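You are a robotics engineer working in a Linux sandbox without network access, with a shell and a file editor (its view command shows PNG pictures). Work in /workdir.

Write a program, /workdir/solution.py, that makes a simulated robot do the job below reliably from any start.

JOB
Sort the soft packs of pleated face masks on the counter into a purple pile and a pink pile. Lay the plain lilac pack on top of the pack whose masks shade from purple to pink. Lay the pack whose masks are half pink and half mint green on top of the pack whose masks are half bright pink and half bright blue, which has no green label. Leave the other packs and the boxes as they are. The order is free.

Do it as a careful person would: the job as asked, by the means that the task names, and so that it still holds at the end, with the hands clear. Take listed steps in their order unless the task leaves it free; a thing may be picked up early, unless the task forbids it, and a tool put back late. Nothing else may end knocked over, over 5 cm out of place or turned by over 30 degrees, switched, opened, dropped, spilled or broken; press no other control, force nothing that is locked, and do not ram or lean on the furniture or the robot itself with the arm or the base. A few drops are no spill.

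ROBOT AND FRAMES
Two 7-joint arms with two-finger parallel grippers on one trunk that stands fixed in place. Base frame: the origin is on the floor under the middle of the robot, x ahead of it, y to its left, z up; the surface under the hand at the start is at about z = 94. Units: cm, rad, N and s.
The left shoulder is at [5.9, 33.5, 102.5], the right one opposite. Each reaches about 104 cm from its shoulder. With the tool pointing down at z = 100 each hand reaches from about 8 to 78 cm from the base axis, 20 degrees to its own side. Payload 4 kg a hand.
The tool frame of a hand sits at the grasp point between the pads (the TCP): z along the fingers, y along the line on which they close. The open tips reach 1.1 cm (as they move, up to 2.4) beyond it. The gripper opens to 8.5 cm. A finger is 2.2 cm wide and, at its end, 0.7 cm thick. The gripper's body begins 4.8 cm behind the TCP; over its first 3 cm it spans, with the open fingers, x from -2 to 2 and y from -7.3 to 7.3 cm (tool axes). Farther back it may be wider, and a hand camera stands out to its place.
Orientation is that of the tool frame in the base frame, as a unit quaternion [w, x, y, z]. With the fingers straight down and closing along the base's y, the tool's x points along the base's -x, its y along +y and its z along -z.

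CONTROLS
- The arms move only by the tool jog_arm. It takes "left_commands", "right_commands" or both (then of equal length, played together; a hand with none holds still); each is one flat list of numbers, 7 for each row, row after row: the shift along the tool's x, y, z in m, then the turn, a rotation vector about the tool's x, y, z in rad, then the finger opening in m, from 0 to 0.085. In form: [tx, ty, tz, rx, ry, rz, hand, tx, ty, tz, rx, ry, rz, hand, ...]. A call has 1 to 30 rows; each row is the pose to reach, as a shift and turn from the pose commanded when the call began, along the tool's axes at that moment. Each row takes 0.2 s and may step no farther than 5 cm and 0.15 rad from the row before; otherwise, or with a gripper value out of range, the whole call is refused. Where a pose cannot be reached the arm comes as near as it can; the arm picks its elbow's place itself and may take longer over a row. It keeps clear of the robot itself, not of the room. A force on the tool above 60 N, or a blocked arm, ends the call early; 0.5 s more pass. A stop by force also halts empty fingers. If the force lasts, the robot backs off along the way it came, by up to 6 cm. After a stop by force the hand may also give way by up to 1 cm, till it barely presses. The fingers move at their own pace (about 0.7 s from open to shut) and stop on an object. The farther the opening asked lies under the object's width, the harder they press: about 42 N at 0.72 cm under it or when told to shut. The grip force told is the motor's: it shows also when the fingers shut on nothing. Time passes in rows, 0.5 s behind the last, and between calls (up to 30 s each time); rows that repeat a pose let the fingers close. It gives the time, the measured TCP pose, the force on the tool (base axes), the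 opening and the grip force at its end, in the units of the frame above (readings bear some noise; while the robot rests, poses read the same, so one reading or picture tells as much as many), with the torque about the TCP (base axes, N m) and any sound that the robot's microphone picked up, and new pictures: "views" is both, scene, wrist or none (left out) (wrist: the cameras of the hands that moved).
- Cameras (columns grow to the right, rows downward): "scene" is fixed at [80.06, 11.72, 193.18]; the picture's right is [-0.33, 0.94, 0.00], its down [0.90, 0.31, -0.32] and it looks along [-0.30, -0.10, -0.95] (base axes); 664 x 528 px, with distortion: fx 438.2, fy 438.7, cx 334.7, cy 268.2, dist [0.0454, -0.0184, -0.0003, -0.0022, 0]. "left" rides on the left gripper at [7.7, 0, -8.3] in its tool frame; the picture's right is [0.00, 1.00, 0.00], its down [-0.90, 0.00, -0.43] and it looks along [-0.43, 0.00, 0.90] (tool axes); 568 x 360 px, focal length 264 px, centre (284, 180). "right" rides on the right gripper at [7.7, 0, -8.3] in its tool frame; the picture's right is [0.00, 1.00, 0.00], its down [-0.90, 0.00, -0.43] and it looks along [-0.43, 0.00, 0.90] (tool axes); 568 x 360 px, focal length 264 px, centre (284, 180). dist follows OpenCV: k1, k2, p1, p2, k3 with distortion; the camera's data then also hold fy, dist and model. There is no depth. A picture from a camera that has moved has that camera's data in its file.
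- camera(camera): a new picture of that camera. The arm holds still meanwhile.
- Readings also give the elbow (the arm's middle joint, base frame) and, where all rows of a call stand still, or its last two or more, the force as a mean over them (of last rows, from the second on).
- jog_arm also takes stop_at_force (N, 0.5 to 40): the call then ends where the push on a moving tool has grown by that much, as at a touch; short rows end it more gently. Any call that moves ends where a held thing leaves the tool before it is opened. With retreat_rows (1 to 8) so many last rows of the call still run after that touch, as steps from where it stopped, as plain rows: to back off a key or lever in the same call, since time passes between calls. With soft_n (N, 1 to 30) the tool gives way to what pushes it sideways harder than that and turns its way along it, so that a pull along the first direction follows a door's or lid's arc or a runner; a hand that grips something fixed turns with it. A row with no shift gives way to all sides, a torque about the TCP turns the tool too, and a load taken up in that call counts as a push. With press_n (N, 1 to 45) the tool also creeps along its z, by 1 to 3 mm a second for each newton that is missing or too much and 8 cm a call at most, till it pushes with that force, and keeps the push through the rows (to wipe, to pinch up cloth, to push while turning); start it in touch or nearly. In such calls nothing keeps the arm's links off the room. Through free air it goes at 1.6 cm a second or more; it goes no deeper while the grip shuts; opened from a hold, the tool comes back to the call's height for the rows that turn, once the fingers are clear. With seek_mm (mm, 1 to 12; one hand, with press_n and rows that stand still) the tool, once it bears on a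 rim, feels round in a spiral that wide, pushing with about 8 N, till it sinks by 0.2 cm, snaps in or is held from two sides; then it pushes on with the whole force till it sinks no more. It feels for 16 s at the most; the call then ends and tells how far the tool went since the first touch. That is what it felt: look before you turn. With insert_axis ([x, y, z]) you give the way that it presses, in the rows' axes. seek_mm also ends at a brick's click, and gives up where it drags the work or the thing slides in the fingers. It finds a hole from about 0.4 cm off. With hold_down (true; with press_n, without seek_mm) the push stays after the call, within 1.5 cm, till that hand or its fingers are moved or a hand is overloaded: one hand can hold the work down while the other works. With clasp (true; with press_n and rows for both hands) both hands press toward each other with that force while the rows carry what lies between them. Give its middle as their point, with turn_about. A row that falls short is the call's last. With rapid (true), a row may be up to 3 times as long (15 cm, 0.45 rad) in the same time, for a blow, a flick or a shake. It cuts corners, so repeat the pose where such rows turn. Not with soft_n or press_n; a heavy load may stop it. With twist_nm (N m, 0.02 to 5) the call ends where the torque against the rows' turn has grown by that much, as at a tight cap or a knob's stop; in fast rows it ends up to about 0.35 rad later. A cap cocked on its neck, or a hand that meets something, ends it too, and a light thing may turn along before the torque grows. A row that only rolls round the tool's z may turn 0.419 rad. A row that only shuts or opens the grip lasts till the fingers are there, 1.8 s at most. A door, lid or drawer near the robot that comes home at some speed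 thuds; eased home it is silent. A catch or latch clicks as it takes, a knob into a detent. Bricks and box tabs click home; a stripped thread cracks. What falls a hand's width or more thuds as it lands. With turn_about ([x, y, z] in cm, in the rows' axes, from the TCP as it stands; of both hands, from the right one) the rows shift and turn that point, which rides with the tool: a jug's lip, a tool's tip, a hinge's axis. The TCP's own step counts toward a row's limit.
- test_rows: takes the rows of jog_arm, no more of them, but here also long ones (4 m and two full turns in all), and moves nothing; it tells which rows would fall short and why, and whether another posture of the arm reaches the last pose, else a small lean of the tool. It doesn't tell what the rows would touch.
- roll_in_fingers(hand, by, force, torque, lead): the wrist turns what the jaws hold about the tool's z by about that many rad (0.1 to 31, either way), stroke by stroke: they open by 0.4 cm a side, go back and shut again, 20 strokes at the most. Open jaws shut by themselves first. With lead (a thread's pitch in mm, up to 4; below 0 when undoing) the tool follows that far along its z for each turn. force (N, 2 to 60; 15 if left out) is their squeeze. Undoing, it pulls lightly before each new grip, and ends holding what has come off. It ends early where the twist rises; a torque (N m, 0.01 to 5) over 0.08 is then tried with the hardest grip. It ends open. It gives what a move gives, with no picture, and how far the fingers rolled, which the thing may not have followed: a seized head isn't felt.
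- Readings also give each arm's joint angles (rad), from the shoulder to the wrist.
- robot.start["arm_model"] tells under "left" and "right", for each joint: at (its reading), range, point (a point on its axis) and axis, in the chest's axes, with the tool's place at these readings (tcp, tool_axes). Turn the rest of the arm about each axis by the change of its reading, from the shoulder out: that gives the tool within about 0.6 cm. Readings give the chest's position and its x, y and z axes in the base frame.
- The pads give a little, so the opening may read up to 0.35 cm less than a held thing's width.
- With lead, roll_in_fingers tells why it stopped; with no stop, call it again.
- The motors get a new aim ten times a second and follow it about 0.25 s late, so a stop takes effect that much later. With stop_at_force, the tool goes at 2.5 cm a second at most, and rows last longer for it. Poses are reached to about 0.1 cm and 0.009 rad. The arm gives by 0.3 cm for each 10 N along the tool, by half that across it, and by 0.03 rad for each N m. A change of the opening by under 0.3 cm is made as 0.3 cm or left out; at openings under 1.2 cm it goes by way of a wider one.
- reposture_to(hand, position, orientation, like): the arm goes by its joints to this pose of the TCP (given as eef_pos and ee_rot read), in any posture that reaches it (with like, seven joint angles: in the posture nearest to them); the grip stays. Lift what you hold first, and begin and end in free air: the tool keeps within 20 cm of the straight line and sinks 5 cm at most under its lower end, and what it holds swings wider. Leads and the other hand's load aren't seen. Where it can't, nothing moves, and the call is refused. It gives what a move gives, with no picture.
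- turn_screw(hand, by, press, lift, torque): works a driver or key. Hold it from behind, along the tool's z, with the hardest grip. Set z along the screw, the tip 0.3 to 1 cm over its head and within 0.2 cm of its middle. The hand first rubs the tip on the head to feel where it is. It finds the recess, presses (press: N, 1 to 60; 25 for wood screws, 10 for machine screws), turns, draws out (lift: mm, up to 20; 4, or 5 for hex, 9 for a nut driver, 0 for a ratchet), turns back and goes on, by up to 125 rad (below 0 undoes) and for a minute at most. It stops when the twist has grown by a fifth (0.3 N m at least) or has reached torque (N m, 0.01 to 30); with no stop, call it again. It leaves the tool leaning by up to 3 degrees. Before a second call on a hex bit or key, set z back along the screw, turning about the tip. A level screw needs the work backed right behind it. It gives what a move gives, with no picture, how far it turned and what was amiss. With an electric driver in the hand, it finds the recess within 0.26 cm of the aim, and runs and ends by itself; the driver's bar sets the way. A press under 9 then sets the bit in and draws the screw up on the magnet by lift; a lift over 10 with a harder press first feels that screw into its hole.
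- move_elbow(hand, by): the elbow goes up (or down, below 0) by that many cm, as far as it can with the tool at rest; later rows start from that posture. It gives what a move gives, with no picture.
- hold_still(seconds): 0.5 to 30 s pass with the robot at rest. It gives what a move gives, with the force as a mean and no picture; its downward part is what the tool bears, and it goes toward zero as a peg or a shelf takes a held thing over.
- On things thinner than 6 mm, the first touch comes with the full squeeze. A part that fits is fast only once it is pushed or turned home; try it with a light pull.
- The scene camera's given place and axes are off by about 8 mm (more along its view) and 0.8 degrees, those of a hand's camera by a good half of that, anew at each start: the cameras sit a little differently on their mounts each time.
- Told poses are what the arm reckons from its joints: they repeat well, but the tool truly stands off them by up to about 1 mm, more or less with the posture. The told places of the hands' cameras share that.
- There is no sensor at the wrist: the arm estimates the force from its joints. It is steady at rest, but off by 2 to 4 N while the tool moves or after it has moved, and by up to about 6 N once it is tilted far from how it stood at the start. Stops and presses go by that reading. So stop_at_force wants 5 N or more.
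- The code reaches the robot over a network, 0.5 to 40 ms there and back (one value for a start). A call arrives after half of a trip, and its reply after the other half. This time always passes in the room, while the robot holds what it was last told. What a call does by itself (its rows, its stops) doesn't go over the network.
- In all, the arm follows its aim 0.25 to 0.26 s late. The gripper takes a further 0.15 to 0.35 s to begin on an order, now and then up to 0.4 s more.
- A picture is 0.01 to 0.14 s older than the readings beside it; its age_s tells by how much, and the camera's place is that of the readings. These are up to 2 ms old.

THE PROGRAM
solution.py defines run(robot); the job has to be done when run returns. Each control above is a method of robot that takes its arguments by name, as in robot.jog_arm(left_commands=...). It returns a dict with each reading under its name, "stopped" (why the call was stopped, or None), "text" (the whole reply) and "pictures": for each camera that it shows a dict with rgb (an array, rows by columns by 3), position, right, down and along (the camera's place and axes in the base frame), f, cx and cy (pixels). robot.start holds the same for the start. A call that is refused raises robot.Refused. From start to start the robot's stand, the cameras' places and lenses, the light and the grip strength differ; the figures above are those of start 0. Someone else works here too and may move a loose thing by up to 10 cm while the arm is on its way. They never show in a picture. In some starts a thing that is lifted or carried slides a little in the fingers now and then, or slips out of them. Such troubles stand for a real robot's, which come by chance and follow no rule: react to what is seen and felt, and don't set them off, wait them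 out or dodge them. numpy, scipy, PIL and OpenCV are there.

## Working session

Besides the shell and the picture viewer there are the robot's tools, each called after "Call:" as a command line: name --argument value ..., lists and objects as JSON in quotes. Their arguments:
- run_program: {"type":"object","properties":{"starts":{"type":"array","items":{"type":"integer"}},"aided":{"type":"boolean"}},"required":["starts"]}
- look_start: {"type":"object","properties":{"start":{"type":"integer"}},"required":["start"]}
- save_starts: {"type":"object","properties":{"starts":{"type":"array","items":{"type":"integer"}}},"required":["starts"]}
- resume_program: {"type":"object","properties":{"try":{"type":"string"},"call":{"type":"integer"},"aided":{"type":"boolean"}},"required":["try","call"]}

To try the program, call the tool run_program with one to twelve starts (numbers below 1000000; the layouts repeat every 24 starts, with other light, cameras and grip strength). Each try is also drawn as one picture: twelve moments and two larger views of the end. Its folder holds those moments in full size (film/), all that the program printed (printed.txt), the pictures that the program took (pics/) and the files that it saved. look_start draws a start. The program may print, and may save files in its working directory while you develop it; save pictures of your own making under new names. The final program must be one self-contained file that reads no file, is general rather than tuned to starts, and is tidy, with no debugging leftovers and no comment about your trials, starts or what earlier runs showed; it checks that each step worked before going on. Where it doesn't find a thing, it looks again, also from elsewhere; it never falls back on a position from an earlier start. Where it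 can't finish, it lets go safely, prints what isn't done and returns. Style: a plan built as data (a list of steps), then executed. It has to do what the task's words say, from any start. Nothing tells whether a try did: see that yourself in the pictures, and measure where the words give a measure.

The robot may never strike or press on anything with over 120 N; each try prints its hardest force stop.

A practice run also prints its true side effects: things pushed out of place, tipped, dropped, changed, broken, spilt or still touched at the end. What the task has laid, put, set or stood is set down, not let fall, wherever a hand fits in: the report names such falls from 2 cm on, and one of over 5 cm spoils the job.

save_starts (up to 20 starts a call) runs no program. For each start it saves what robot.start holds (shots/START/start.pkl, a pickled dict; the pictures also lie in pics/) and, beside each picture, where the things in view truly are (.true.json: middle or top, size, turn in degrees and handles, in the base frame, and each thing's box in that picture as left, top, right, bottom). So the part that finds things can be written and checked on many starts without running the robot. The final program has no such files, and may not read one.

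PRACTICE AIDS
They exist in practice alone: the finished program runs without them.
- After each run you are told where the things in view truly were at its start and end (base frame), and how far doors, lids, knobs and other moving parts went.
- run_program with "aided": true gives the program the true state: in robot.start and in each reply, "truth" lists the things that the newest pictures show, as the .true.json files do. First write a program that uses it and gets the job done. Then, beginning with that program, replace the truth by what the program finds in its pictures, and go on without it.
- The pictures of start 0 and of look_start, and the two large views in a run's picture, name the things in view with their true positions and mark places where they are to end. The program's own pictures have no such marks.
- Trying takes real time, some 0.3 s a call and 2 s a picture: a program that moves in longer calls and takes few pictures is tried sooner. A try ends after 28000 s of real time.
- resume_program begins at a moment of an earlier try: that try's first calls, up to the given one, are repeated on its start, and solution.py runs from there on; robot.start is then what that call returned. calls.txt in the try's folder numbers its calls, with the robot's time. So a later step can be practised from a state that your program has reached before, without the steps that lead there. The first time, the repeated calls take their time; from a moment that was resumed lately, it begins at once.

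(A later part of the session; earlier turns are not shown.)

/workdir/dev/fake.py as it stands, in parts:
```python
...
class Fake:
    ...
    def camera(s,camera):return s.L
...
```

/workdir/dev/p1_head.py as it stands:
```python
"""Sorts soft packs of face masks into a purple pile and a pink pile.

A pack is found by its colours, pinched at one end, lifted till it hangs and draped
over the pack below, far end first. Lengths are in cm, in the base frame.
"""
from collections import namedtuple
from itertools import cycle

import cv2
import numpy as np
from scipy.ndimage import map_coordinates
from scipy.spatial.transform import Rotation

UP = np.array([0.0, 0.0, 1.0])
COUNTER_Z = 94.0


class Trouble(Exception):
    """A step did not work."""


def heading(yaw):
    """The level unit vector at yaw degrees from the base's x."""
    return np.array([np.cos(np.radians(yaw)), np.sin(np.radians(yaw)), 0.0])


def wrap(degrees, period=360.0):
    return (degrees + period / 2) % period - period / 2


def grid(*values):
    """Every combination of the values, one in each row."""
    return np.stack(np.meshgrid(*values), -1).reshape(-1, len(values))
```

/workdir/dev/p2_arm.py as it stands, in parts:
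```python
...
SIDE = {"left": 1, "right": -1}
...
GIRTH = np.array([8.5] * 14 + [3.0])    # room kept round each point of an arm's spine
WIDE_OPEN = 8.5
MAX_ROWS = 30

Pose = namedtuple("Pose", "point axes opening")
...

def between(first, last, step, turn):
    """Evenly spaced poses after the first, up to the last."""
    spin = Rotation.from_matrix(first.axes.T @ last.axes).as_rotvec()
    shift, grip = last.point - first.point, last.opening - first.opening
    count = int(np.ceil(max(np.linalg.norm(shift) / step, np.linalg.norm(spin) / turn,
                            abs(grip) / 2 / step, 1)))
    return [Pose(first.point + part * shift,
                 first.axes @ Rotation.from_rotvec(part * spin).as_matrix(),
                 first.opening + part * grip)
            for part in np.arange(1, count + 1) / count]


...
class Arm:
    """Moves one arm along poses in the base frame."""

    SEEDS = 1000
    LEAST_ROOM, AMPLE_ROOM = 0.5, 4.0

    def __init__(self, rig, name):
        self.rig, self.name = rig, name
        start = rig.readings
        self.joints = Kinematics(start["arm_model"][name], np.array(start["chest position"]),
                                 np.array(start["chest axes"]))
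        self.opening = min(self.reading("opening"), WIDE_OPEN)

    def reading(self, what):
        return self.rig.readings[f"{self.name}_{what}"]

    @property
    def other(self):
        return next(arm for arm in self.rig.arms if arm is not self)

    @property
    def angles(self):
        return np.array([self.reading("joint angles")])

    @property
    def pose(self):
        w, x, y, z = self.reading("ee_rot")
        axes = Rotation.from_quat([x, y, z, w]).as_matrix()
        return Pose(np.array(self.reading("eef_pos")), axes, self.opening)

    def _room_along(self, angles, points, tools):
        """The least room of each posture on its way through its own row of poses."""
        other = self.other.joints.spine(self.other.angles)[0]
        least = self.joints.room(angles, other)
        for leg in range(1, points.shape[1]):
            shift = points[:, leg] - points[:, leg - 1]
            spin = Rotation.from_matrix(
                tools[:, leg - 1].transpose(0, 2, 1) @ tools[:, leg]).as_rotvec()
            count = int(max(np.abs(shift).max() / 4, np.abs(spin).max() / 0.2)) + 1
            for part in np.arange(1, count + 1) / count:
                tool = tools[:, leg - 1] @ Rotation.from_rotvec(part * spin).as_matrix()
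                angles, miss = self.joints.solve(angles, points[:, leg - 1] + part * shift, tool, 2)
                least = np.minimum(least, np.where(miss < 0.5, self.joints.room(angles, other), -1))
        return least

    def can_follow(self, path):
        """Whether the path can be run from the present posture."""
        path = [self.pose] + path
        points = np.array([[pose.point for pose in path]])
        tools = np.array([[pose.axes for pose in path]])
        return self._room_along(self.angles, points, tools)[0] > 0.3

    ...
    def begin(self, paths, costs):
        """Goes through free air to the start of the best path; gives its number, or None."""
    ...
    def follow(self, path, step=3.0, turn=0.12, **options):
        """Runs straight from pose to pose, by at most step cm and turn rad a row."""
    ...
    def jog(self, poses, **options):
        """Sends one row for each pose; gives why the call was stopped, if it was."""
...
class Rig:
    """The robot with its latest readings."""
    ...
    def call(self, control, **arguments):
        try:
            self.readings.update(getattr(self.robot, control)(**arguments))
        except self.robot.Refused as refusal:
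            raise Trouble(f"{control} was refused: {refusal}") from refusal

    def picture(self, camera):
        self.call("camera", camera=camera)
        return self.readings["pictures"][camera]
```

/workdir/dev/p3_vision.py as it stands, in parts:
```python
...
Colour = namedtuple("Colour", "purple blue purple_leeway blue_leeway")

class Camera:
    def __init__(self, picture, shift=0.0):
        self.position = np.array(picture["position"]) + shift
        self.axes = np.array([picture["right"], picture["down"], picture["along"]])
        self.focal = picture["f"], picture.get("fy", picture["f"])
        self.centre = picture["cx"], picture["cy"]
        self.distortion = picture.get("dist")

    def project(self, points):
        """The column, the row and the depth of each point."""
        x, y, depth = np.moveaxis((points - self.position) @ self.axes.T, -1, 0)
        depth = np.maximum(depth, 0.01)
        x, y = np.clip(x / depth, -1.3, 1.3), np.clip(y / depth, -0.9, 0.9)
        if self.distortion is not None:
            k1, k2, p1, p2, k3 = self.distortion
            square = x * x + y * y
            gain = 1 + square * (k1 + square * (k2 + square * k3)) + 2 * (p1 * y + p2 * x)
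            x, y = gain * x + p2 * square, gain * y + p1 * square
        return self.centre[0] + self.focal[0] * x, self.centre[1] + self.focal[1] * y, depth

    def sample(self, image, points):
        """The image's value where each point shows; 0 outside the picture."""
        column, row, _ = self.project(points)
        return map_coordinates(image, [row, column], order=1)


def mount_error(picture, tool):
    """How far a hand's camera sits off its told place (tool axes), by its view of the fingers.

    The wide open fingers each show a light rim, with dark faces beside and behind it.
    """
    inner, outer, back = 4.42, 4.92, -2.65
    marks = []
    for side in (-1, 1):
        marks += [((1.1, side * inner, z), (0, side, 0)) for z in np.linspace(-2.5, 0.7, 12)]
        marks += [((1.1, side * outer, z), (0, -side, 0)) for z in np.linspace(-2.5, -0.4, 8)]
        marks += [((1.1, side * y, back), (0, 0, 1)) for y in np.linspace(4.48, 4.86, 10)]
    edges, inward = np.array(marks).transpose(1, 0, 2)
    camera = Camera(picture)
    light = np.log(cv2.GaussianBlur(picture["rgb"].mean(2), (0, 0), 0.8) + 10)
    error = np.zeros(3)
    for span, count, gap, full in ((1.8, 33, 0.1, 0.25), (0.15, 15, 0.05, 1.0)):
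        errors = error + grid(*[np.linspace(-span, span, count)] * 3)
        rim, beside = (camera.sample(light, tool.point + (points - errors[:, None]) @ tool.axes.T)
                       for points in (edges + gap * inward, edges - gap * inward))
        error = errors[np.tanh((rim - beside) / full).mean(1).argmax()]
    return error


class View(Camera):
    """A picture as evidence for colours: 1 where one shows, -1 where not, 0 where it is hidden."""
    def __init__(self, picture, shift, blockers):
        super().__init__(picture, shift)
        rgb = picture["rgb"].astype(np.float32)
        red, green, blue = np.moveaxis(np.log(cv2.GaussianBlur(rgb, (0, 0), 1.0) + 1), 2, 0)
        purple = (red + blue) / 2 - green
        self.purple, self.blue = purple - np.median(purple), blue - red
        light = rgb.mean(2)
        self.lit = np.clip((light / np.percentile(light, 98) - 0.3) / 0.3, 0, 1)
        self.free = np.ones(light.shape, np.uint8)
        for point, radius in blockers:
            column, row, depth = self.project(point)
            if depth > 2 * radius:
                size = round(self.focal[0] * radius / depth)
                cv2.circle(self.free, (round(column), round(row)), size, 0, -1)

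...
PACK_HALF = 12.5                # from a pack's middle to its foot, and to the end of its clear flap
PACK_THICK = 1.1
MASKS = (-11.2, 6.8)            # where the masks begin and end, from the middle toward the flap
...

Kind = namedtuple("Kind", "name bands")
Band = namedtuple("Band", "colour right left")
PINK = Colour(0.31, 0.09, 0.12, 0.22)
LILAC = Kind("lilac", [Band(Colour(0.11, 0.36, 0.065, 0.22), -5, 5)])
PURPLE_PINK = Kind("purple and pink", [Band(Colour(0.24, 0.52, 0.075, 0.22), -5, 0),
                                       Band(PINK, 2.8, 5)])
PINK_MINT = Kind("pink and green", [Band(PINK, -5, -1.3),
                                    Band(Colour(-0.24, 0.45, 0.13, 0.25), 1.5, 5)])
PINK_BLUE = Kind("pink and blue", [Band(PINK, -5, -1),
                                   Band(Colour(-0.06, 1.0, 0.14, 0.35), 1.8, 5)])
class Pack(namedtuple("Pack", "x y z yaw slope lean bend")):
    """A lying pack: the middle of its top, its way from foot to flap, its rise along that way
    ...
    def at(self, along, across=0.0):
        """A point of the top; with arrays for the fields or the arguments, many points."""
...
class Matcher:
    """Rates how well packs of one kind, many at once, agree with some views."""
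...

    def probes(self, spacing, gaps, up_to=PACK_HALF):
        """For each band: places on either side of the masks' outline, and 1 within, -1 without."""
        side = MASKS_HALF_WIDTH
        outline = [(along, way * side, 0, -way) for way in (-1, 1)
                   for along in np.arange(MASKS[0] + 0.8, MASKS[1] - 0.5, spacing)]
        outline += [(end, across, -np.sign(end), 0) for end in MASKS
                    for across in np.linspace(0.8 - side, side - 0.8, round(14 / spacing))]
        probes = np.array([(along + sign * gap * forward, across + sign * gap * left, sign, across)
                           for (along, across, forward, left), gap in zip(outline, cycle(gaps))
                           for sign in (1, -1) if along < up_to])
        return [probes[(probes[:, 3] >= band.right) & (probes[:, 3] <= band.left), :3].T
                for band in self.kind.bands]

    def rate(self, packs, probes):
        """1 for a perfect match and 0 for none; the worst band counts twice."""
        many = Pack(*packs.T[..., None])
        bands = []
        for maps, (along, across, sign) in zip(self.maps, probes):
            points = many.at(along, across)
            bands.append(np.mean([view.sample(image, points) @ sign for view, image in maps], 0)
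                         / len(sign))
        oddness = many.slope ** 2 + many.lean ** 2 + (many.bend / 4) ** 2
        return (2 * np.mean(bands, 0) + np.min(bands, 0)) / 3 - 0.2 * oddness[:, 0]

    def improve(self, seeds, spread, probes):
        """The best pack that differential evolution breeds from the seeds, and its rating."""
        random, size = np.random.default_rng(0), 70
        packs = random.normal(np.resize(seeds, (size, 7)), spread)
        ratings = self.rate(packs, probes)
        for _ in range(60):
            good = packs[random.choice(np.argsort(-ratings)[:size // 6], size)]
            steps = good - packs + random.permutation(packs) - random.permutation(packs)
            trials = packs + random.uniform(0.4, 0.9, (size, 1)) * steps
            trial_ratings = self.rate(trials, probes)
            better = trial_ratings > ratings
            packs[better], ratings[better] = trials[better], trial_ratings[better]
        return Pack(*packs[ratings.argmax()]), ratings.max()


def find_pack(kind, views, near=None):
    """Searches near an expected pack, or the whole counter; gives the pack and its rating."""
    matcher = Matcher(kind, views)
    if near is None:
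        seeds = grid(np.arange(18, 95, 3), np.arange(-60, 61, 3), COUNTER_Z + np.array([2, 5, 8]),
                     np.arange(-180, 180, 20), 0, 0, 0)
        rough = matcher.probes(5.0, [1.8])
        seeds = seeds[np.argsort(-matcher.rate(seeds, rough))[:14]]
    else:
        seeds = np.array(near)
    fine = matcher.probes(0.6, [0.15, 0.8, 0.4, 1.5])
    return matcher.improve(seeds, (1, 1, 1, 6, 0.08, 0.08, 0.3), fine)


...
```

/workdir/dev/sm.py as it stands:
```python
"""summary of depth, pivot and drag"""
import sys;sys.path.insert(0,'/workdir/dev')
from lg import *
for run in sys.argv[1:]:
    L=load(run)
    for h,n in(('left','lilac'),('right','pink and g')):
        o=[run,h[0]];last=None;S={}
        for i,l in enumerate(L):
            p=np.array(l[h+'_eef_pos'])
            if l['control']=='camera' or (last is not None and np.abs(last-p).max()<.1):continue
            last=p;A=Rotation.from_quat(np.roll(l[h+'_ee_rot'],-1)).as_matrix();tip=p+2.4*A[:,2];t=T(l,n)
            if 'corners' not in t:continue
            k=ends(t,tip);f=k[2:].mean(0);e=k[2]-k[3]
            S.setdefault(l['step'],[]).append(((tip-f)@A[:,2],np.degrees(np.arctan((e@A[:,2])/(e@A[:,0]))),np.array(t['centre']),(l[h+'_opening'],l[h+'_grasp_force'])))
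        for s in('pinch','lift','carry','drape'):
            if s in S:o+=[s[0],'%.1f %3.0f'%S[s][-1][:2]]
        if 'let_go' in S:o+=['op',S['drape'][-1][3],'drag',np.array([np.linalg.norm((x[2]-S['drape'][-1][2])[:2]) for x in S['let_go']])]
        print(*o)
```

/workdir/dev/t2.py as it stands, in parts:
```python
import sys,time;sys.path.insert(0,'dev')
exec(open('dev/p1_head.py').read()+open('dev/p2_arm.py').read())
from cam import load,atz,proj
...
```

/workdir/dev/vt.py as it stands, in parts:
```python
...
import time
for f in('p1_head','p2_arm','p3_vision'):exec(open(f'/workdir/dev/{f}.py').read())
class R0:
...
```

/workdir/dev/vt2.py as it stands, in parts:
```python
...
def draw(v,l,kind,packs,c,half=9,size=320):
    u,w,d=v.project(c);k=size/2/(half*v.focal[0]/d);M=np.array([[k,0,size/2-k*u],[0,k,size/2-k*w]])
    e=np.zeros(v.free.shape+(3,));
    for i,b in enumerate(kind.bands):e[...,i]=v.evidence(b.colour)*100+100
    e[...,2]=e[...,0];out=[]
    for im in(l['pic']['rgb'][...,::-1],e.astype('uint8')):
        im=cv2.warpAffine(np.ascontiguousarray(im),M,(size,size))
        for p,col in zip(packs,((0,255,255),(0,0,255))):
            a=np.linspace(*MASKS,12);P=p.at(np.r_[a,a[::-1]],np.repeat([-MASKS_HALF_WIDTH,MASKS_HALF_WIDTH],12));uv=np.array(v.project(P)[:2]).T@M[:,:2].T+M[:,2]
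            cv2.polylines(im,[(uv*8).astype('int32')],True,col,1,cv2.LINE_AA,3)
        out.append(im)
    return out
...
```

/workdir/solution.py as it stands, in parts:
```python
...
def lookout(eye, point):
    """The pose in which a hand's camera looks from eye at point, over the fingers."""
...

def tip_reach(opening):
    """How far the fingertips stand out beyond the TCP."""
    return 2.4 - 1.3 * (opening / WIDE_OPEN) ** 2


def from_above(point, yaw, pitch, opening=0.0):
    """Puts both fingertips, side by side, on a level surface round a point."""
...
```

```bash
cd /workdir/dev && cp p4_task.py p4_old.py && tail -n +14 x3.py && python3 - <<'E'
s=open('p3_vision.py').read()
a=s.index('class Camera:');b=s.index('def mount_error')
s=s[:a]+'''class Camera:
    def __init__(self, picture, shift=0.0):
        self.position = np.array(picture["position"]) + shift
        self.axes = np.array([picture["right"], picture["down"], picture["along"]])
        self.focal, self.centre = picture["f"], (picture["cx"], picture["cy"])

    def project(self, points):
        """The column, the row and the depth of each point."""
        x, y, depth = np.moveaxis((points - self.position) @ self.axes.T, -1, 0)
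        scale = self.focal / np.maximum(depth, 0.01)
        return self.centre[0] + scale * x, self.centre[1] + scale * y, depth

    def sample(self, image, points):
        """The image's value where each point shows; 0 outside the picture."""
        column, row, _ = self.project(points)
        return map_coordinates(image, [row, column], order=1)


'''+s[b:]
s=s.replace("self.focal[0] * radius","self.focal * radius").replace("Colour(-0.24, 0.45, 0.13, 0.25)","Colour(-0.24, 0.47, 0.13, 0.35)").replace("Colour(0.31, 0.09, 0.12, 0.22)","Colour(0.31, 0.07, 0.12, 0.27)").replace("0.065, 0.22","0.065, 0.27").replace("0.075, 0.22","0.075, 0.27")
a=s.index('    def rate(');b=s.index('    def improve')
s=s[:a]+'''    def agreement(self, packs, probes):
        """By view and pack: 1 for a perfect match and 0 for none, with weight on the worst band."""
        many = Pack(*packs.T[..., None])
        bands = []
        for maps, (along, across, sign) in zip(self.maps, probes):
            points = many.at(along, across)
            bands.append([view.sample(image, points) @ sign / len(sign) for view, image in maps])
        return (np.mean(bands, 0) + np.min(bands, 0)) / 2

    def rate(self, packs, probes):
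        """The agreement with all views, less a little for lying askew or bent."""
        oddness = ((packs[:, 4:] / (1, 1, 4)) ** 2).sum(1)
        return self.agreement(packs, probes).mean(0) - 0.2 * oddness

'''+s[b:]
s=s.replace('"""The best pack that differential evolution breeds from the seeds, and its rating."""','"""The best pack that differential evolution breeds, and each view\'s agreement with it."""')
s=s.replace("        return Pack(*packs[ratings.argmax()]), ratings.max()","        best = packs[ratings.argmax()]\n        return Pack(*best), self.agreement(best[None], probes)[:, 0]")
a=s.index('def find_pack')
s=s[:a]+'''def find_pack(kind, views, expected=None):
    """Searches the whole counter for a lying pack; gives it, or None.

    A pack of one colour looks alike from both ends: its flap is taken to point the expected
    way, or else away from the robot.
    """
    matcher = Matcher(kind, views)
    turns = np.arange(-180, 180, 20) if len(kind.bands) > 1 else np.arange(-80, 90, 20)
    seeds = grid(np.arange(18, 95, 3), np.arange(-60, 61, 3), COUNTER_Z + np.array([2, 5, 8]),
                 turns + (expected.yaw if expected else 0), 0, 0, 0)
    seeds = seeds[np.argsort(-matcher.rate(seeds, matcher.probes(5.0, [1.8])))[:12]]
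    if expected:
        seeds[-3:] = expected
    seeds[:, 3] = seeds[0, 3] + wrap(seeds[:, 3] - seeds[0, 3])
    pack, agreement = matcher.improve(seeds, (1, 1, 1, 6, 0.08, 0.08, 0.3), matcher.probes())
    return pack if agreement.max() > GOOD_MATCH and pack.z < COUNTER_Z + 12 else None


def track_pack(kind, views, pack):
    """Finds a pack that is near where it was, as high and as tilted; gives it, or None."""
    matcher = Matcher(kind, views)
    pack, agreement = matcher.improve(pack, (1.5, 1.5, 0, 5, 0, 0, 0), matcher.probes())
    return pack if agreement.max() > GOOD_MATCH else None


def fit_foot(kind, views, pack):
    """Shifts a pack till its foot fits all of some close views; gives it, or None."""
    matcher = Matcher(kind, views)
    probes = matcher.probes(0.2, [0.06, 0.3, 0.15, 0.7], MASKS[0] + 4)
    pack, agreement = matcher.improve(pack, (0.4, 0.4, 0.5, 2, 0, 0.04, 0), probes)
    return pack if agreement.min() > FAIR_MATCH else None
'''
s=s.replace("def probes(self, spacing, gaps, up_to","def probes(self, spacing=0.6, gaps=(0.15, 0.8, 0.4, 1.5), up_to").replace("\nKind = named","GOOD_MATCH, FAIR_MATCH = 0.42, 0.3\n\nKind = named")
open('p3_vision.py','w').write(s)

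s=open('p2_arm.py').read()
s=s.replace('''def between(''','''def tip_reach(opening):
    """How far the fingertips stand out beyond the TCP."""
    return 2.4 - 1.3 * (opening / WIDE_OPEN) ** 2


def between(''',1)
s=s.replace('''        self.opening = min(self.reading("opening"), WIDE_OPEN)
''','''        self.opening = min(self.reading("opening"), WIDE_OPEN)
        self.camera_error = mount_error(start["pictures"][name], self.pose)
''')
s=s.replace('"""Moves one arm along poses in the base frame."""','"""One arm: moves along poses in the base frame and looks through its hand\'s camera."""')
s=s.replace('''    def _room_along(''','''    @property
    def spine(self):
        return self.joints.spine(self.angles)[0]

    @property
    def finger_balls(self):
        """Balls, as middle and radius, that cover the fingers."""
        point, axes, opening = self.pose
        return [(point + axes @ (0, side * (opening / 2 + out), tip_reach(opening) - back), radius)
                for side in (-1, 1) for out, back, radius in FINGER_BALLS]

    def view(self):
        self.rig.call("camera", camera=self.name)
        blockers = self.finger_balls + self.other.finger_balls
        blockers += [(point, 6.0) for point in self.other.spine[:-1]]
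        return View(self.rig.readings["pictures"][self.name], self.pose.axes @ self.camera_error,
                    blockers)

    def _room_along(''',1)
s=s.replace("other = self.other.joints.spine(self.other.angles)[0]","other = self.other.spine")
s=s.replace("WIDE_OPEN = 8.5\n","FINGER_BALLS = [(0.4, 0.5, 1.0), (0.5, 1.7, 1.2), (0.8, 3, 1.5), (1.5, 5, 2.2)]   # out, back, radius\nWIDE_OPEN = 8.5\n")
a=s.index('    def picture(')
s='\n\n'+s[:a]+'''    def views(self):
        return [arm.view() for arm in self.arms]
'''
open('p2_arm.py','w').write(s)
E
cat > p4_task.py <<'E'


# ---------------------------------------------------------------------------- grips

def seen(pack, kind):
    if pack is None:
        raise Trouble(f"the {kind.name} pack cannot be made out")
    return pack


def pitched(yaw, pitch):
    """The way of fingers that point along yaw and pitch degrees down, and the way up from them."""
    cos, sin = np.cos(np.radians(pitch)), np.sin(np.radians(pitch))
    return cos * heading(yaw) - sin * UP, sin * heading(yaw) + cos * UP


class EdgeGrip(namedtuple("EdgeGrip", "pitch skew roll")):
    """Holds a pack by its overhanging foot, with one finger below and one above."""

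    DEPTH = 3.2                 # how much of the pack lies between the pads
    PINCH = 0.5                 # the opening that holds it without crushing it
    # Rows of forward, up and pitch for the lower fingertip; on leaving also the opening.
    PEEL = [(4, 3, 40), (5, 7, 40), (8, 11, 36), (12, 15, 32), (16, 19, 26), (21, 25, 20)]
    DRAPE = [(15.5, 23, 15), (15, 19.5, 15), (10.5, 17, 24), (6.5, 13.5, 32), (3.2, 9, 36),
             (1, 4.5, 38), (0, 1.7, 38)]
    LEAVE = [(0, 1.7, 36, 3), (0, 3, 21, 4), (-7, 2, 24, 4), (-8, 18, 35, 4)]

    @classmethod
    def choices(cls):
        """Every such grip, with its cost."""
        return {cls(pitch, skew, roll): 0.1 * (pitch - 35) + 0.06 * abs(skew)
                for pitch, skew, roll in grid((35, 40, 45, 50), range(-20, 21, 10), (0, 180))}

    def pose(self, point, yaw, pitch, opening=PINCH, depth=0.0):
        """Puts the lower pad, depth behind its tip, at a point of a pack that lies along yaw."""
        along, closing = pitched(yaw, pitch)
        axes = np.column_stack([np.cross(closing, along), closing, along])
        axes = axes @ Rotation.from_euler("YZ", [self.skew, self.roll], degrees=True).as_matrix()
        point = point + depth * along + opening / 2 * closing - tip_reach(opening) * axes[:, 2]
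        return Pose(point, axes, opening)

    def at_foot(self, pack, forward, up, opening=6.5):
        edge = pack.at(-PACK_HALF) - PACK_THICK / 2 * UP
        return self.pose(edge + forward * heading(pack.yaw) + up * UP, pack.yaw, self.pitch,
                         opening, self.DEPTH)

    def approach(self, pack):
        return [self.at_foot(pack, forward, up)
                for forward, up in ((-4, 17), (1, 6.5), (-4, 5), (-4, -0.4), (0, -0.4))]

    def lifting(self, pack):
        edge = pack._replace(bend=0).at(-PACK_HALF)
        return [self.pose(edge + forward * heading(pack.yaw) + up * UP, pack.yaw,
                          min(pitch, self.pitch)) for forward, up, pitch in self.PEEL]

    def laying(self, place):
        """Sets the flap of the hanging pack down and swings the foot down about it."""
        spot, far = place.at(self.DEPTH - PACK_HALF), place.at(PACK_HALF)
        stretch = 1 + (far[2] - spot[2]) / self.DRAPE[1][1]
        return [self.pose(spot + forward * heading(place.yaw) + up * stretch * UP, place.yaw, pitch)
                for forward, up, pitch in self.DRAPE]

    def leaving(self, place):
        spot = place.at(self.DEPTH - PACK_HALF)
        return [self.pose(spot + forward * heading(place.yaw) + up * UP, place.yaw, pitch, opening)
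                for forward, up, pitch, opening in self.LEAVE]

    def take(self, arm, kind, pack):
        """Measures the foot from two sides, slides the lower finger under it and shuts."""
        arm.follow(self.approach(pack)[1:2])
        views = [arm.view()]
        pack = seen(track_pack(kind, views + [arm.other.view()], pack), kind)
        arm.follow(self.approach(pack)[2:4], step=2.0)
        pack = seen(fit_foot(kind, views + [arm.view()], pack), kind)
        arm.follow(self.approach(pack)[4:], step=1.5)
        raised = pack._replace(bend=min(pack.bend, 0))
        shut = self.at_foot(raised, 0.4, 2.5, self.PINCH)
        arm.follow([self.at_foot(raised, 0, 0)] + [shut] * 4, step=0.3)
        return pack

    def release(self, arm, place):
        """Draws the lower finger out flat and briskly, so that the pack does not follow it."""
        opened, flat, out, above = self.leaving(place)
        arm.follow([opened] * 4 + [flat], step=1.5, turn=0.07)
        arm.follow([out, out], step=10.0, turn=0.3, rapid=True)
        arm.follow([above], step=1.5)


class TopGrip(namedtuple("TopGrip", "pitch turn")):
    """Pinches up a fold along the middle of a pack that has no room beneath its foot."""

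    SPAN = 7.0
    MIDDLE = sum(MASKS) / 2

    @classmethod
    def choices(cls):
        """Every such grip, with its cost."""
        return {cls(pitch, end + skew): 0.04 * abs(pitch - 65) + 0.08 * abs(skew)
                for pitch, end, skew in grid((45, 55, 65, 80), (0, 180), (-20, 0, 20))}

    def pose(self, pack, up, opening=0.0):
        """Puts both fingertips, side by side, so far over the middle of the masks."""
        along, top = pitched(pack.yaw + self.turn, self.pitch - np.clip(up - 4, 0, 12))
        axes = np.column_stack([top, np.cross(along, top), along])
        point = pack.at(self.MIDDLE) + (up + 1.1 * top[2]) * UP
        return Pose(point - tip_reach(opening) * along, axes, opening)

    def approach(self, pack):
        return [self.pose(pack, up, self.SPAN) for up in (18, 4, 1.2, -2)]

    def lifting(self, pack):
        return [self.pose(pack, up) for up in (4, COUNTER_Z + 20 - pack.z)]

    def laying(self, place):
        return self.lifting(place)[::-1] + [self.pose(place, 1.0)]

    def leaving(self, place):
        return [self.pose(place, up, self.SPAN) for up in (1.4, 4, 18)]

    def take(self, arm, kind, pack):
        """Comes down till it touches, then shuts while it presses lightly."""
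        _, low, near, deepest = self.approach(pack)
        arm.follow([low, near], step=2.0)
        arm.jog(between(near, deepest, 0.2, 0.1), stop_at_force=5)
        up = 1.2 + arm.pose.point[2] - near.point[2]
        shutting = [self.pose(pack, up, opening) for opening in np.linspace(self.SPAN, 0, 12)]
        arm.jog(shutting + shutting[-1:] * 2, press_n=7, insert_axis=(-UP @ near.axes).tolist())
        if arm.reading("opening") < 0.1:
            arm.follow([self.pose(pack, up + 1, self.SPAN)] * 4, step=0.5)
            raise Trouble(f"the fingers caught no fold of the {kind.name} pack")
        return pack

    def release(self, arm, place):
        opened, *rising = self.leaving(place)
        arm.follow([opened] * 3, step=0.4)
        arm.follow(rising, step=1.5)


# ---------------------------------------------------------------------------- steps

HAND_CAMERA = np.array([7.7, 0.0, -8.3])
CLEAR_Z = COUNTER_Z + 23        # above this, a hand is in free air
# Pairs of places for the hands' cameras, each with the point that it looks at.
LOOKOUTS = [{"left": ((42, 48, 140), (56, 10, 97)), "right": ((42, -44, 140), (56, -3, 97))},
            {"left": ((48, 28, 144), (70, 14, 95)), "right": ((48, -28, 144), (70, -14, 95))},
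            {"left": ((38, 45, 142), (38, 15, 95)), "right": ((38, -45, 142), (38, -15, 95))}]
NEAT = (1.8, 10)                # shift and turn within which a pack is let go without a new try
PILED = (3.5, 25)               # shift and turn within which two packs make a pile


class Pile:
    """One pack that goes on another, with what has been seen and decided about them."""

    def __init__(self, top_kind, bottom_kind):
        self.top_kind, self.bottom_kind = top_kind, bottom_kind
        self.top = self.bottom = self.arm = self.grip = self.aim = None
        self.done = False
        self.failures = 0

    def __str__(self):
        return f"the {self.top_kind.name} pack on the {self.bottom_kind.name} pack"

    def place(self, yaw):
        """Where the top pack should lie, with its flap toward the end that is nearer to yaw."""
        pack = self.bottom._replace(bend=0)
        if abs(wrap(pack.yaw - yaw)) <= 90:
            return pack
        return pack._replace(yaw=wrap(pack.yaw + 180), slope=-pack.slope, lean=-pack.lean)

    def within(self, shift, turn):
        return (np.hypot(self.top.x - self.bottom.x, self.top.y - self.bottom.y) <= shift
                and abs(wrap(self.top.yaw - self.bottom.yaw, 180)) <= turn)


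def lookout_pose(eye, point):
    """The pose in which a hand's camera looks from eye at point, over the fingers."""
    eye = np.array(eye, float)
    sight = (point - eye) / np.linalg.norm(point - eye)
    level = np.cross(sight, UP) / np.linalg.norm(np.cross(sight, UP))
    axes = np.column_stack([np.cross(level, sight), level, sight])
    axes = axes @ Rotation.from_euler("y", 11, degrees=True).as_matrix()
    return Pose(eye - axes @ HAND_CAMERA, axes, WIDE_OPEN)


def go_to_lookout(arm, lookouts=LOOKOUTS[0]):
    """Backs the empty hand out, raises it and takes it to its lookout."""
    pose = lookout_pose(*lookouts[arm.name])
    point, axes, opening = arm.pose
    if np.linalg.norm(point - pose.point) < 2:
        return
    if point[2] < CLEAR_Z - 10:
        point = point - 5 * axes[:, 2]
        arm.follow([Pose(point, axes, max(opening, 4.0))], step=1.5)
    if point[2] < CLEAR_Z or opening < WIDE_OPEN:
        arm.follow([Pose(point + max(0, CLEAR_Z - point[2]) * UP, axes, WIDE_OPEN)])
    if arm.begin([[pose]], [0]) is None:
        raise Trouble(f"the {arm.name} hand cannot reach its lookout")


def survey(rig, pile):
    """Finds both packs, if need be from several lookouts, and sees whether they are piled."""
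    for lookouts in LOOKOUTS:
        for arm in sorted(rig.arms, key=lambda arm: arm is not pile.arm):
            go_to_lookout(arm, lookouts)
        views = rig.views()
        top = find_pack(pile.top_kind, views, pile.top)
        bottom = find_pack(pile.bottom_kind, views, pile.bottom)
        pile.top, pile.bottom = top or pile.top, bottom or pile.bottom
        covered = top and pile.bottom and pile.within(PACK_HALF + 3, 90)
        pile.done = bool(covered) and pile.within(*PILED)
        if top and bottom or covered:
            return
    missing = pile.bottom_kind if top else pile.top_kind
    raise Trouble(f"the {missing.name} pack is not to be seen from any lookout")


def choose_grip(rig, pile):
    """Picks a hand and a grip that can go the whole way, and takes the hand over the pack."""
    for arm in rig.arms:
        go_to_lookout(arm)
    top = pile.top
    overhangs = top.z > COUNTER_Z + 5.2 and top.at(-PACK_HALF)[2] > COUNTER_Z + 3.7
    outward = wrap(pile.bottom.yaw, 180)
    for style in (EdgeGrip, TopGrip) if overhangs and pile.failures < 3 else (TopGrip,):
        grips, costs = zip(*style.choices().items())
        for aim in (pile.place(outward), pile.place(outward + 180)):
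            paths = [whole_way(grip, top, aim) for grip in grips]
            for arm in sorted(rig.arms, key=lambda arm: -SIDE[arm.name] * top.y):
                number = arm.begin(paths, costs)
                if number is not None:
                    pile.arm, pile.grip, pile.aim = arm, grips[number], aim
                    return
    raise Trouble(f"no hand can carry the {pile.top_kind.name} pack to its pile")


def whole_way(grip, pack, place):
    return grip.approach(pack) + grip.lifting(pack) + grip.laying(place) + grip.leaving(place)


def take(rig, pile):
    pile.top = seen(find_pack(pile.top_kind, rig.views(), pile.top), pile.top_kind)
    if not pile.arm.can_follow(whole_way(pile.grip, pile.top, pile.aim)):
        raise Trouble(f"the {pile.top_kind.name} pack is out of this grip's reach")
    pile.top = pile.grip.take(pile.arm, pile.top_kind, pile.top)


def lies_loose(pile):
    """Whether the free hand sees the top pack lying on the counter, away from the fingers."""
    pack = find_pack(pile.top_kind, [pile.arm.other.view()], pile.top)
    if pack is None:
        return False
    spine = pack.at(np.linspace(-PACK_HALF, PACK_HALF, 9))
    return np.linalg.norm(spine - pile.arm.pose.point, axis=1).min() > 10


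def lift(rig, pile):
    pile.arm.follow(pile.grip.lifting(pile.top), step=1.5)
    if lies_loose(pile):
        raise Trouble(f"the {pile.top_kind.name} pack did not come up with the hand")


def carry(rig, pile):
    """Takes the pack over its pile and looks where the lower pack lies now."""
    pile.arm.follow(pile.grip.laying(pile.aim)[:1], step=2.5, turn=0.07)
    if lies_loose(pile):
        raise Trouble(f"the {pile.top_kind.name} pack slipped out of the fingers")
    for lookouts in LOOKOUTS:
        go_to_lookout(pile.arm.other, lookouts)
        views = rig.views()
        bottom = (track_pack(pile.bottom_kind, views, pile.bottom)
                  or find_pack(pile.bottom_kind, views, pile.bottom))
        if bottom:
            break
    go_to_lookout(pile.arm.other)
    pile.bottom = seen(bottom, pile.bottom_kind)
    pile.aim = pile.place(pile.aim.yaw)


def corrected(aim, lies, place, turn):
    """The aim, turned so far, that takes a pack to its place, if the last aim left it as it lies."""
    offset = np.array([aim.x - lies.x, aim.y - lies.y, 0.0])
    along, across = offset @ heading(place.yaw - turn), offset @ heading(place.yaw - turn + 90)
    return Pack(*place.at(along, across), aim.yaw + turn, *place[4:])


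def lay(rig, pile):
    """Lays the pack down and looks at it; if it lies askew, lifts it and lays it anew."""
    arm, grip, place = pile.arm, pile.grip, pile.aim
    for tries_left in (2, 1, 0):
        way_down = grip.laying(pile.aim)
        arm.follow(way_down, step=1.2, turn=0.07)
        lies = find_pack(pile.top_kind, rig.views(), place._replace(z=place.z + PACK_THICK))
        pile.top = lies or place
        if pile.within(*NEAT) or not pile.within(8, 40) or not tries_left:
            return
        aims = [corrected(pile.aim, lies, place, share * wrap(place.yaw - lies.yaw))
                for share in (1, 0.5, 0)]
        aims = [aim for aim in aims
                if arm.can_follow(way_down[::-1] + grip.laying(aim) + grip.leaving(aim))]
        if not aims:
            return
        arm.follow(way_down[::-1], step=1.5)
        pile.aim = aims[0]


def let_go(rig, pile):
    pile.grip.release(pile.arm, pile.aim)


def inspect(rig, pile):
    survey(rig, pile)
    if not pile.done:
        raise Trouble(f"the {pile.top_kind.name} pack does not lie squarely on its pile")


def free_hand(pile):
    """After a failed step: sets down what the hand may still hold, before it opens."""
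    arm = pile.arm
    if arm is None or arm.opening > 1 or lies_loose(pile):
        return
    try:
        way_down = pile.grip.laying(pile.aim)
        nearest = np.argmin([np.linalg.norm(pose.point - arm.pose.point) for pose in way_down])
        if np.linalg.norm(way_down[nearest].point - arm.pose.point) > 8:
            nearest = 0
            rise = max(0, way_down[0].point[2] - arm.pose.point[2])
            arm.follow([arm.pose._replace(point=arm.pose.point + rise * UP)], step=1.2)
        arm.follow(way_down[nearest:], step=1.2, turn=0.07)
        pile.grip.release(arm, pile.aim)
    except Trouble:
        now = arm.pose
        low = now._replace(point=np.append(now.point[:2], COUNTER_Z + 3))
        arm.jog(between(now, low, 2.0, 0.1), stop_at_force=6)
        arm.follow([arm.pose._replace(opening=4.0)] * 4)


# ---------------------------------------------------------------------------- plan

Step = namedtuple("Step", "action pile")
MAX_FAILURES = 5


def make_plan(piles):
    actions = (survey, choose_grip, take, lift, carry, lay, let_go, inspect)
    plan = [Step(action, pile) for pile in piles for action in actions]
    return plan + [Step(inspect, pile) for pile in piles[:-1]]


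def execute(rig, plan):
    """Runs the steps; after one that fails, begins that pile's steps again."""
    index = 0
    while index < len(plan):
        action, pile = plan[index]
        index += 1
        if pile.failures >= MAX_FAILURES or (pile.done and action is not inspect):
            continue
        try:
            action(rig, pile)
        except Trouble as trouble:
            print(f"{action.__name__} failed: {trouble}")
            pile.failures += 1
            index = plan.index(Step(survey, pile))
            attempt(free_hand, pile)


def attempt(action, subject):
    try:
        action(subject)
    except Trouble as trouble:
        print(f"{action.__name__} failed: {trouble}")


def run(robot):
    rig = Rig(robot)
    piles = [Pile(LILAC, PURPLE_PINK), Pile(PINK_MINT, PINK_BLUE)]
    execute(rig, make_plan(piles))
    for arm in rig.arms:
        attempt(go_to_lookout, arm)
    for pile in piles:
        print(f"{'Done' if pile.done else 'NOT done'}: {pile}.")
E
cat > dbg.py <<'E'

np.set_printoptions(precision=1,suppress=True,linewidth=170)
import pickle,time
LOG=[];STEP=[''];LAST={}
_call=Rig.call
def trace(*a):
    with open('trace.txt','a') as f:print(*a,file=f)
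def _dbg_call(self,control,**a):
    _call(self,control,**a);L=self.readings
    LOG.append({k:v for k,v in L.items() if k not in('pictures','arm_model')}|{'control':control,'step':STEP[0],'pic':L['pictures'][a['camera']] if control=='camera' else None,'cam':a.get('camera')})
    with open('log.pkl','ab') as f:pickle.dump(LOG[-1],f)
    if control=='camera':return
    h=a.get('hand') or ('left' if 'left_commands' in a else 'right')
    extra=[l for l in L['text'].split('\n') if l and not l.startswith(('time','left_','right_','chest')) and 'joints allow' not in l]
    trace(len(LOG),STEP[0],control[:4],L['time'],h,np.array(L[h+'_eef_pos']),'op',L[h+'_opening'],'F',L[h+'_wrist_force'],*extra,L['stopped'] or '')
    if (extra or L['stopped']) and 'as much as was asked' not in L['text']:print('!!',len(LOG),L['time'],[e[:130] for e in extra])
Rig.call=_dbg_call
def T(rig,n):
    return ([t for t in rig.readings.get('truth',[]) if t['name'].startswith(n)] or [{}])[0]
def _wrap(f):
    def g(*a):
        if not(f.__name__=='survey' and STEP[0]=='inspect' and DEPTH[0]):STEP[0]=f.__name__
        DEPTH[0]+=1
        try:f(*a)
        finally:DEPTH[0]-=1
        if f.__name__=='choose_grip':trace('GRIP',a[1].arm.name,type(a[1].grip).__name__,np.array(a[1].grip))
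    g.__name__=f.__name__;return g
DEPTH=[0]
for _n in 'survey choose_grip take lift carry lay let_go inspect free_hand'.split():globals()[_n]=_wrap(globals()[_n])
_imp=Matcher.improve
def _dbg_imp(self,*a):
    p,g=_imp(self,*a);trace('   fit',len(LOG),self.kind.name,np.array(p[:4]),np.array2string(np.r_[p[4:],9,g],precision=2),'foot',np.array2string(p.at(-12.5),precision=2));return p,g
Matcher.improve=_dbg_imp
E
cat > build.sh <<'E'
cd /workdir; cat dev/p1_head.py dev/p3_vision.py dev/p2_arm.py dev/p4_task.py "$@" > solution.py; python3 -m py_compile solution.py
E
sed -i "s/for s in('pinch','lift','carry','drape'):/for s in('pinch','take','lift','carry','drape','lay'):/; s/if 'let_go' in S:/S['drape']=S.get('drape',S.get('lay'))\n        if 'let_go' in S and S['drape']:/" sm.py
sed -i "s/('p1_head','p2_arm','p3_vision')/('p1_head','p3_vision','p2_arm')/" vt.py; sed -i 's/v.focal\[0\]/v.focal/' vt2.py
sh build.sh dev/dbg.py
```

```text
    for n in (PINK_MINT, LILAC):
        rig.picture('scene')
        top = find_pack(n, rig); P = top.at(-2.0); pt = 65
        def c():
            t = T(rig, n.name); return f"[dz{arm.pose.point[2] - top_pose(P, 0, pt, arm.reading('opening')).point[2]:.1f} o{arm.reading('opening')} F{arm.reading('wrist_force')[2]} top{t.get('top_z')}]"
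        path = [top_pose(P + 15 * UP, 0, pt, 8.5), top_pose(P, 0, pt, 7)]
        arm.reposture(path[0], arm.choose([path], [0]).angles); rig.picture(arm.name)
        for W, F in ((7, 10), (7, 6), (8.3, 10), (5.5, 10)):
          try:
            r = []
            arm.follow([top_pose(P + .6 * UP, 0, pt, W)])
            arm.jog([top_pose(P + (.6 - .2 * i) * UP, 0, pt, W) for i in range(1, 14)], stop_at_force=5); r += [c()]
            down = (arm.pose.axes.T @ -UP).tolist()
            arm.jog([arm.pose] * 4, press_n=F, insert_axis=down); r += [c()]
            z = arm.pose.point[2] - top_pose(P, 0, pt, W).point[2]
            arm.jog([top_pose(P + z * UP, 0, pt, o) for o in np.r_[np.linspace(W, 0, 12), 0, 0]], press_n=F, insert_axis=down); r += [c()]; rig.picture(arm.name)
            p = arm.pose
            arm.follow([p._replace(point=p.point + 4 * UP)], step=1); r += [c()]
            arm.follow([p], step=1)
            z = arm.pose.point[2] - top_pose(P, 0, pt, 0).point[2]
            arm.jog([top_pose(P + z * UP, 0, pt, o) for o in np.r_[np.linspace(1, 8.5, 12), 8.5]], press_n=5, insert_axis=down); r += [c()]
            arm.follow([top_pose(P + 4 * UP, 0, pt, 8.5)], step=1); r += [c()]
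            print(W, F, *r, T(rig, n.name)['centre'])
          except Trouble as t: print(t, *r)
        rig.picture(arm.name)
        arm.follow([path[0]])
```

Call:
run_program --starts '[28]' --aided true

```text
start 28: the program ran to its end; ended at 191 s after 99 calls; force stops 0; side effects: masks pinkgreen was dropped, not set down; pink and green mask pack was let fall 14 cm into its place; picture: runs/028_start28/film.png
truly, at the start (base frame, cm): lilac mask pack middle [40.0, 22.0, 101.3], turned -90.0 degrees; purple and pink mask pack middle [71.6, -4.8, 96.2], turned 23.0 degrees; pink and green mask pack middle [40.1, -6.0, 100.5], turned -90.0 degrees; pink and blue mask pack middle [78.2, 21.3, 96.0], turned 101.0 degrees; soap box middle [45.5, 22.0, 99.1], turned -90.0 degrees; soap box middle [38.5, 22.0, 95.7], turned -90.0 degrees; soap box middle [45.5, 22.0, 95.7], turned -90.0 degrees; pink sweets box middle [38.5, -6.0, 96.7], turned 0.0 degrees; berry chew bar middle [43.0, -6.0, 95.2], turned 1.0 degrees; berry chew bar middle [40.5, -6.0, 95.2], turned 0.0 degrees; berry chew bar middle [38.0, -6.0, 95.2], turned -1.0 degrees; kitchen scale tare button middle [45.9, 42.5, 95.9], slid to -0.0 (shut 0.0, open 0.2); kitchen scale middle [54.5, 48.0, 94.9], turned -90.0 degrees; green-label mask pack middle [72.0, 2.9, 95.5], turned 6.0 degrees; green-label mask pack middle [74.4, 32.8, 95.2], turned 95.0 degrees; kids mask pack middle [83.2, -6.2, 96.4], turned 128.0 degrees
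truly, at the end (base frame, cm): lilac mask pack middle [72.6, -4.9, 97.3]; purple and pink mask pack middle [71.0, -5.0, 95.8], turned 25.0 degrees; pink and green mask pack middle [74.5, 21.1, 96.0]; pink and blue mask pack middle [77.3, 21.9, 95.3]; kitchen scale tare button middle [45.9, 42.5, 95.9], slid to -0.0 (shut 0.0, open 0.2); kitchen scale middle [54.5, 48.0, 94.9], turned -90.0 degrees; soap box middle [45.5, 22.0, 99.1], turned -90.0 degrees; soap box middle [38.5, 22.0, 99.1], turned -90.0 degrees; soap box middle [45.5, 22.0, 95.7], turned -90.0 degrees; soap box middle [38.5, 22.0, 95.7], turned -90.0 degrees
truly, parts that move: kitchen scale tare button slides from 0 (shut) to 2 (open) mm: -0 at the start, -0 to -0 on the way, -0 at the end
take failed: the pink and green pack cannot be made out
take failed: the pink and green pack cannot be made out
take failed: the pink and green pack cannot be made out
!! 90 180.2 ['stopped in row 4 (right hand): the held thing left the tool; the commanded pose is now the measured one']
lay failed: the right arm stopped: stopped in row 4 (right hand): the held thing left the tool; the commanded pose is now the measured one
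Done: the lilac pack on the purple and pink pack.
Done: the pink and green pack on the pink and blue pack.
```

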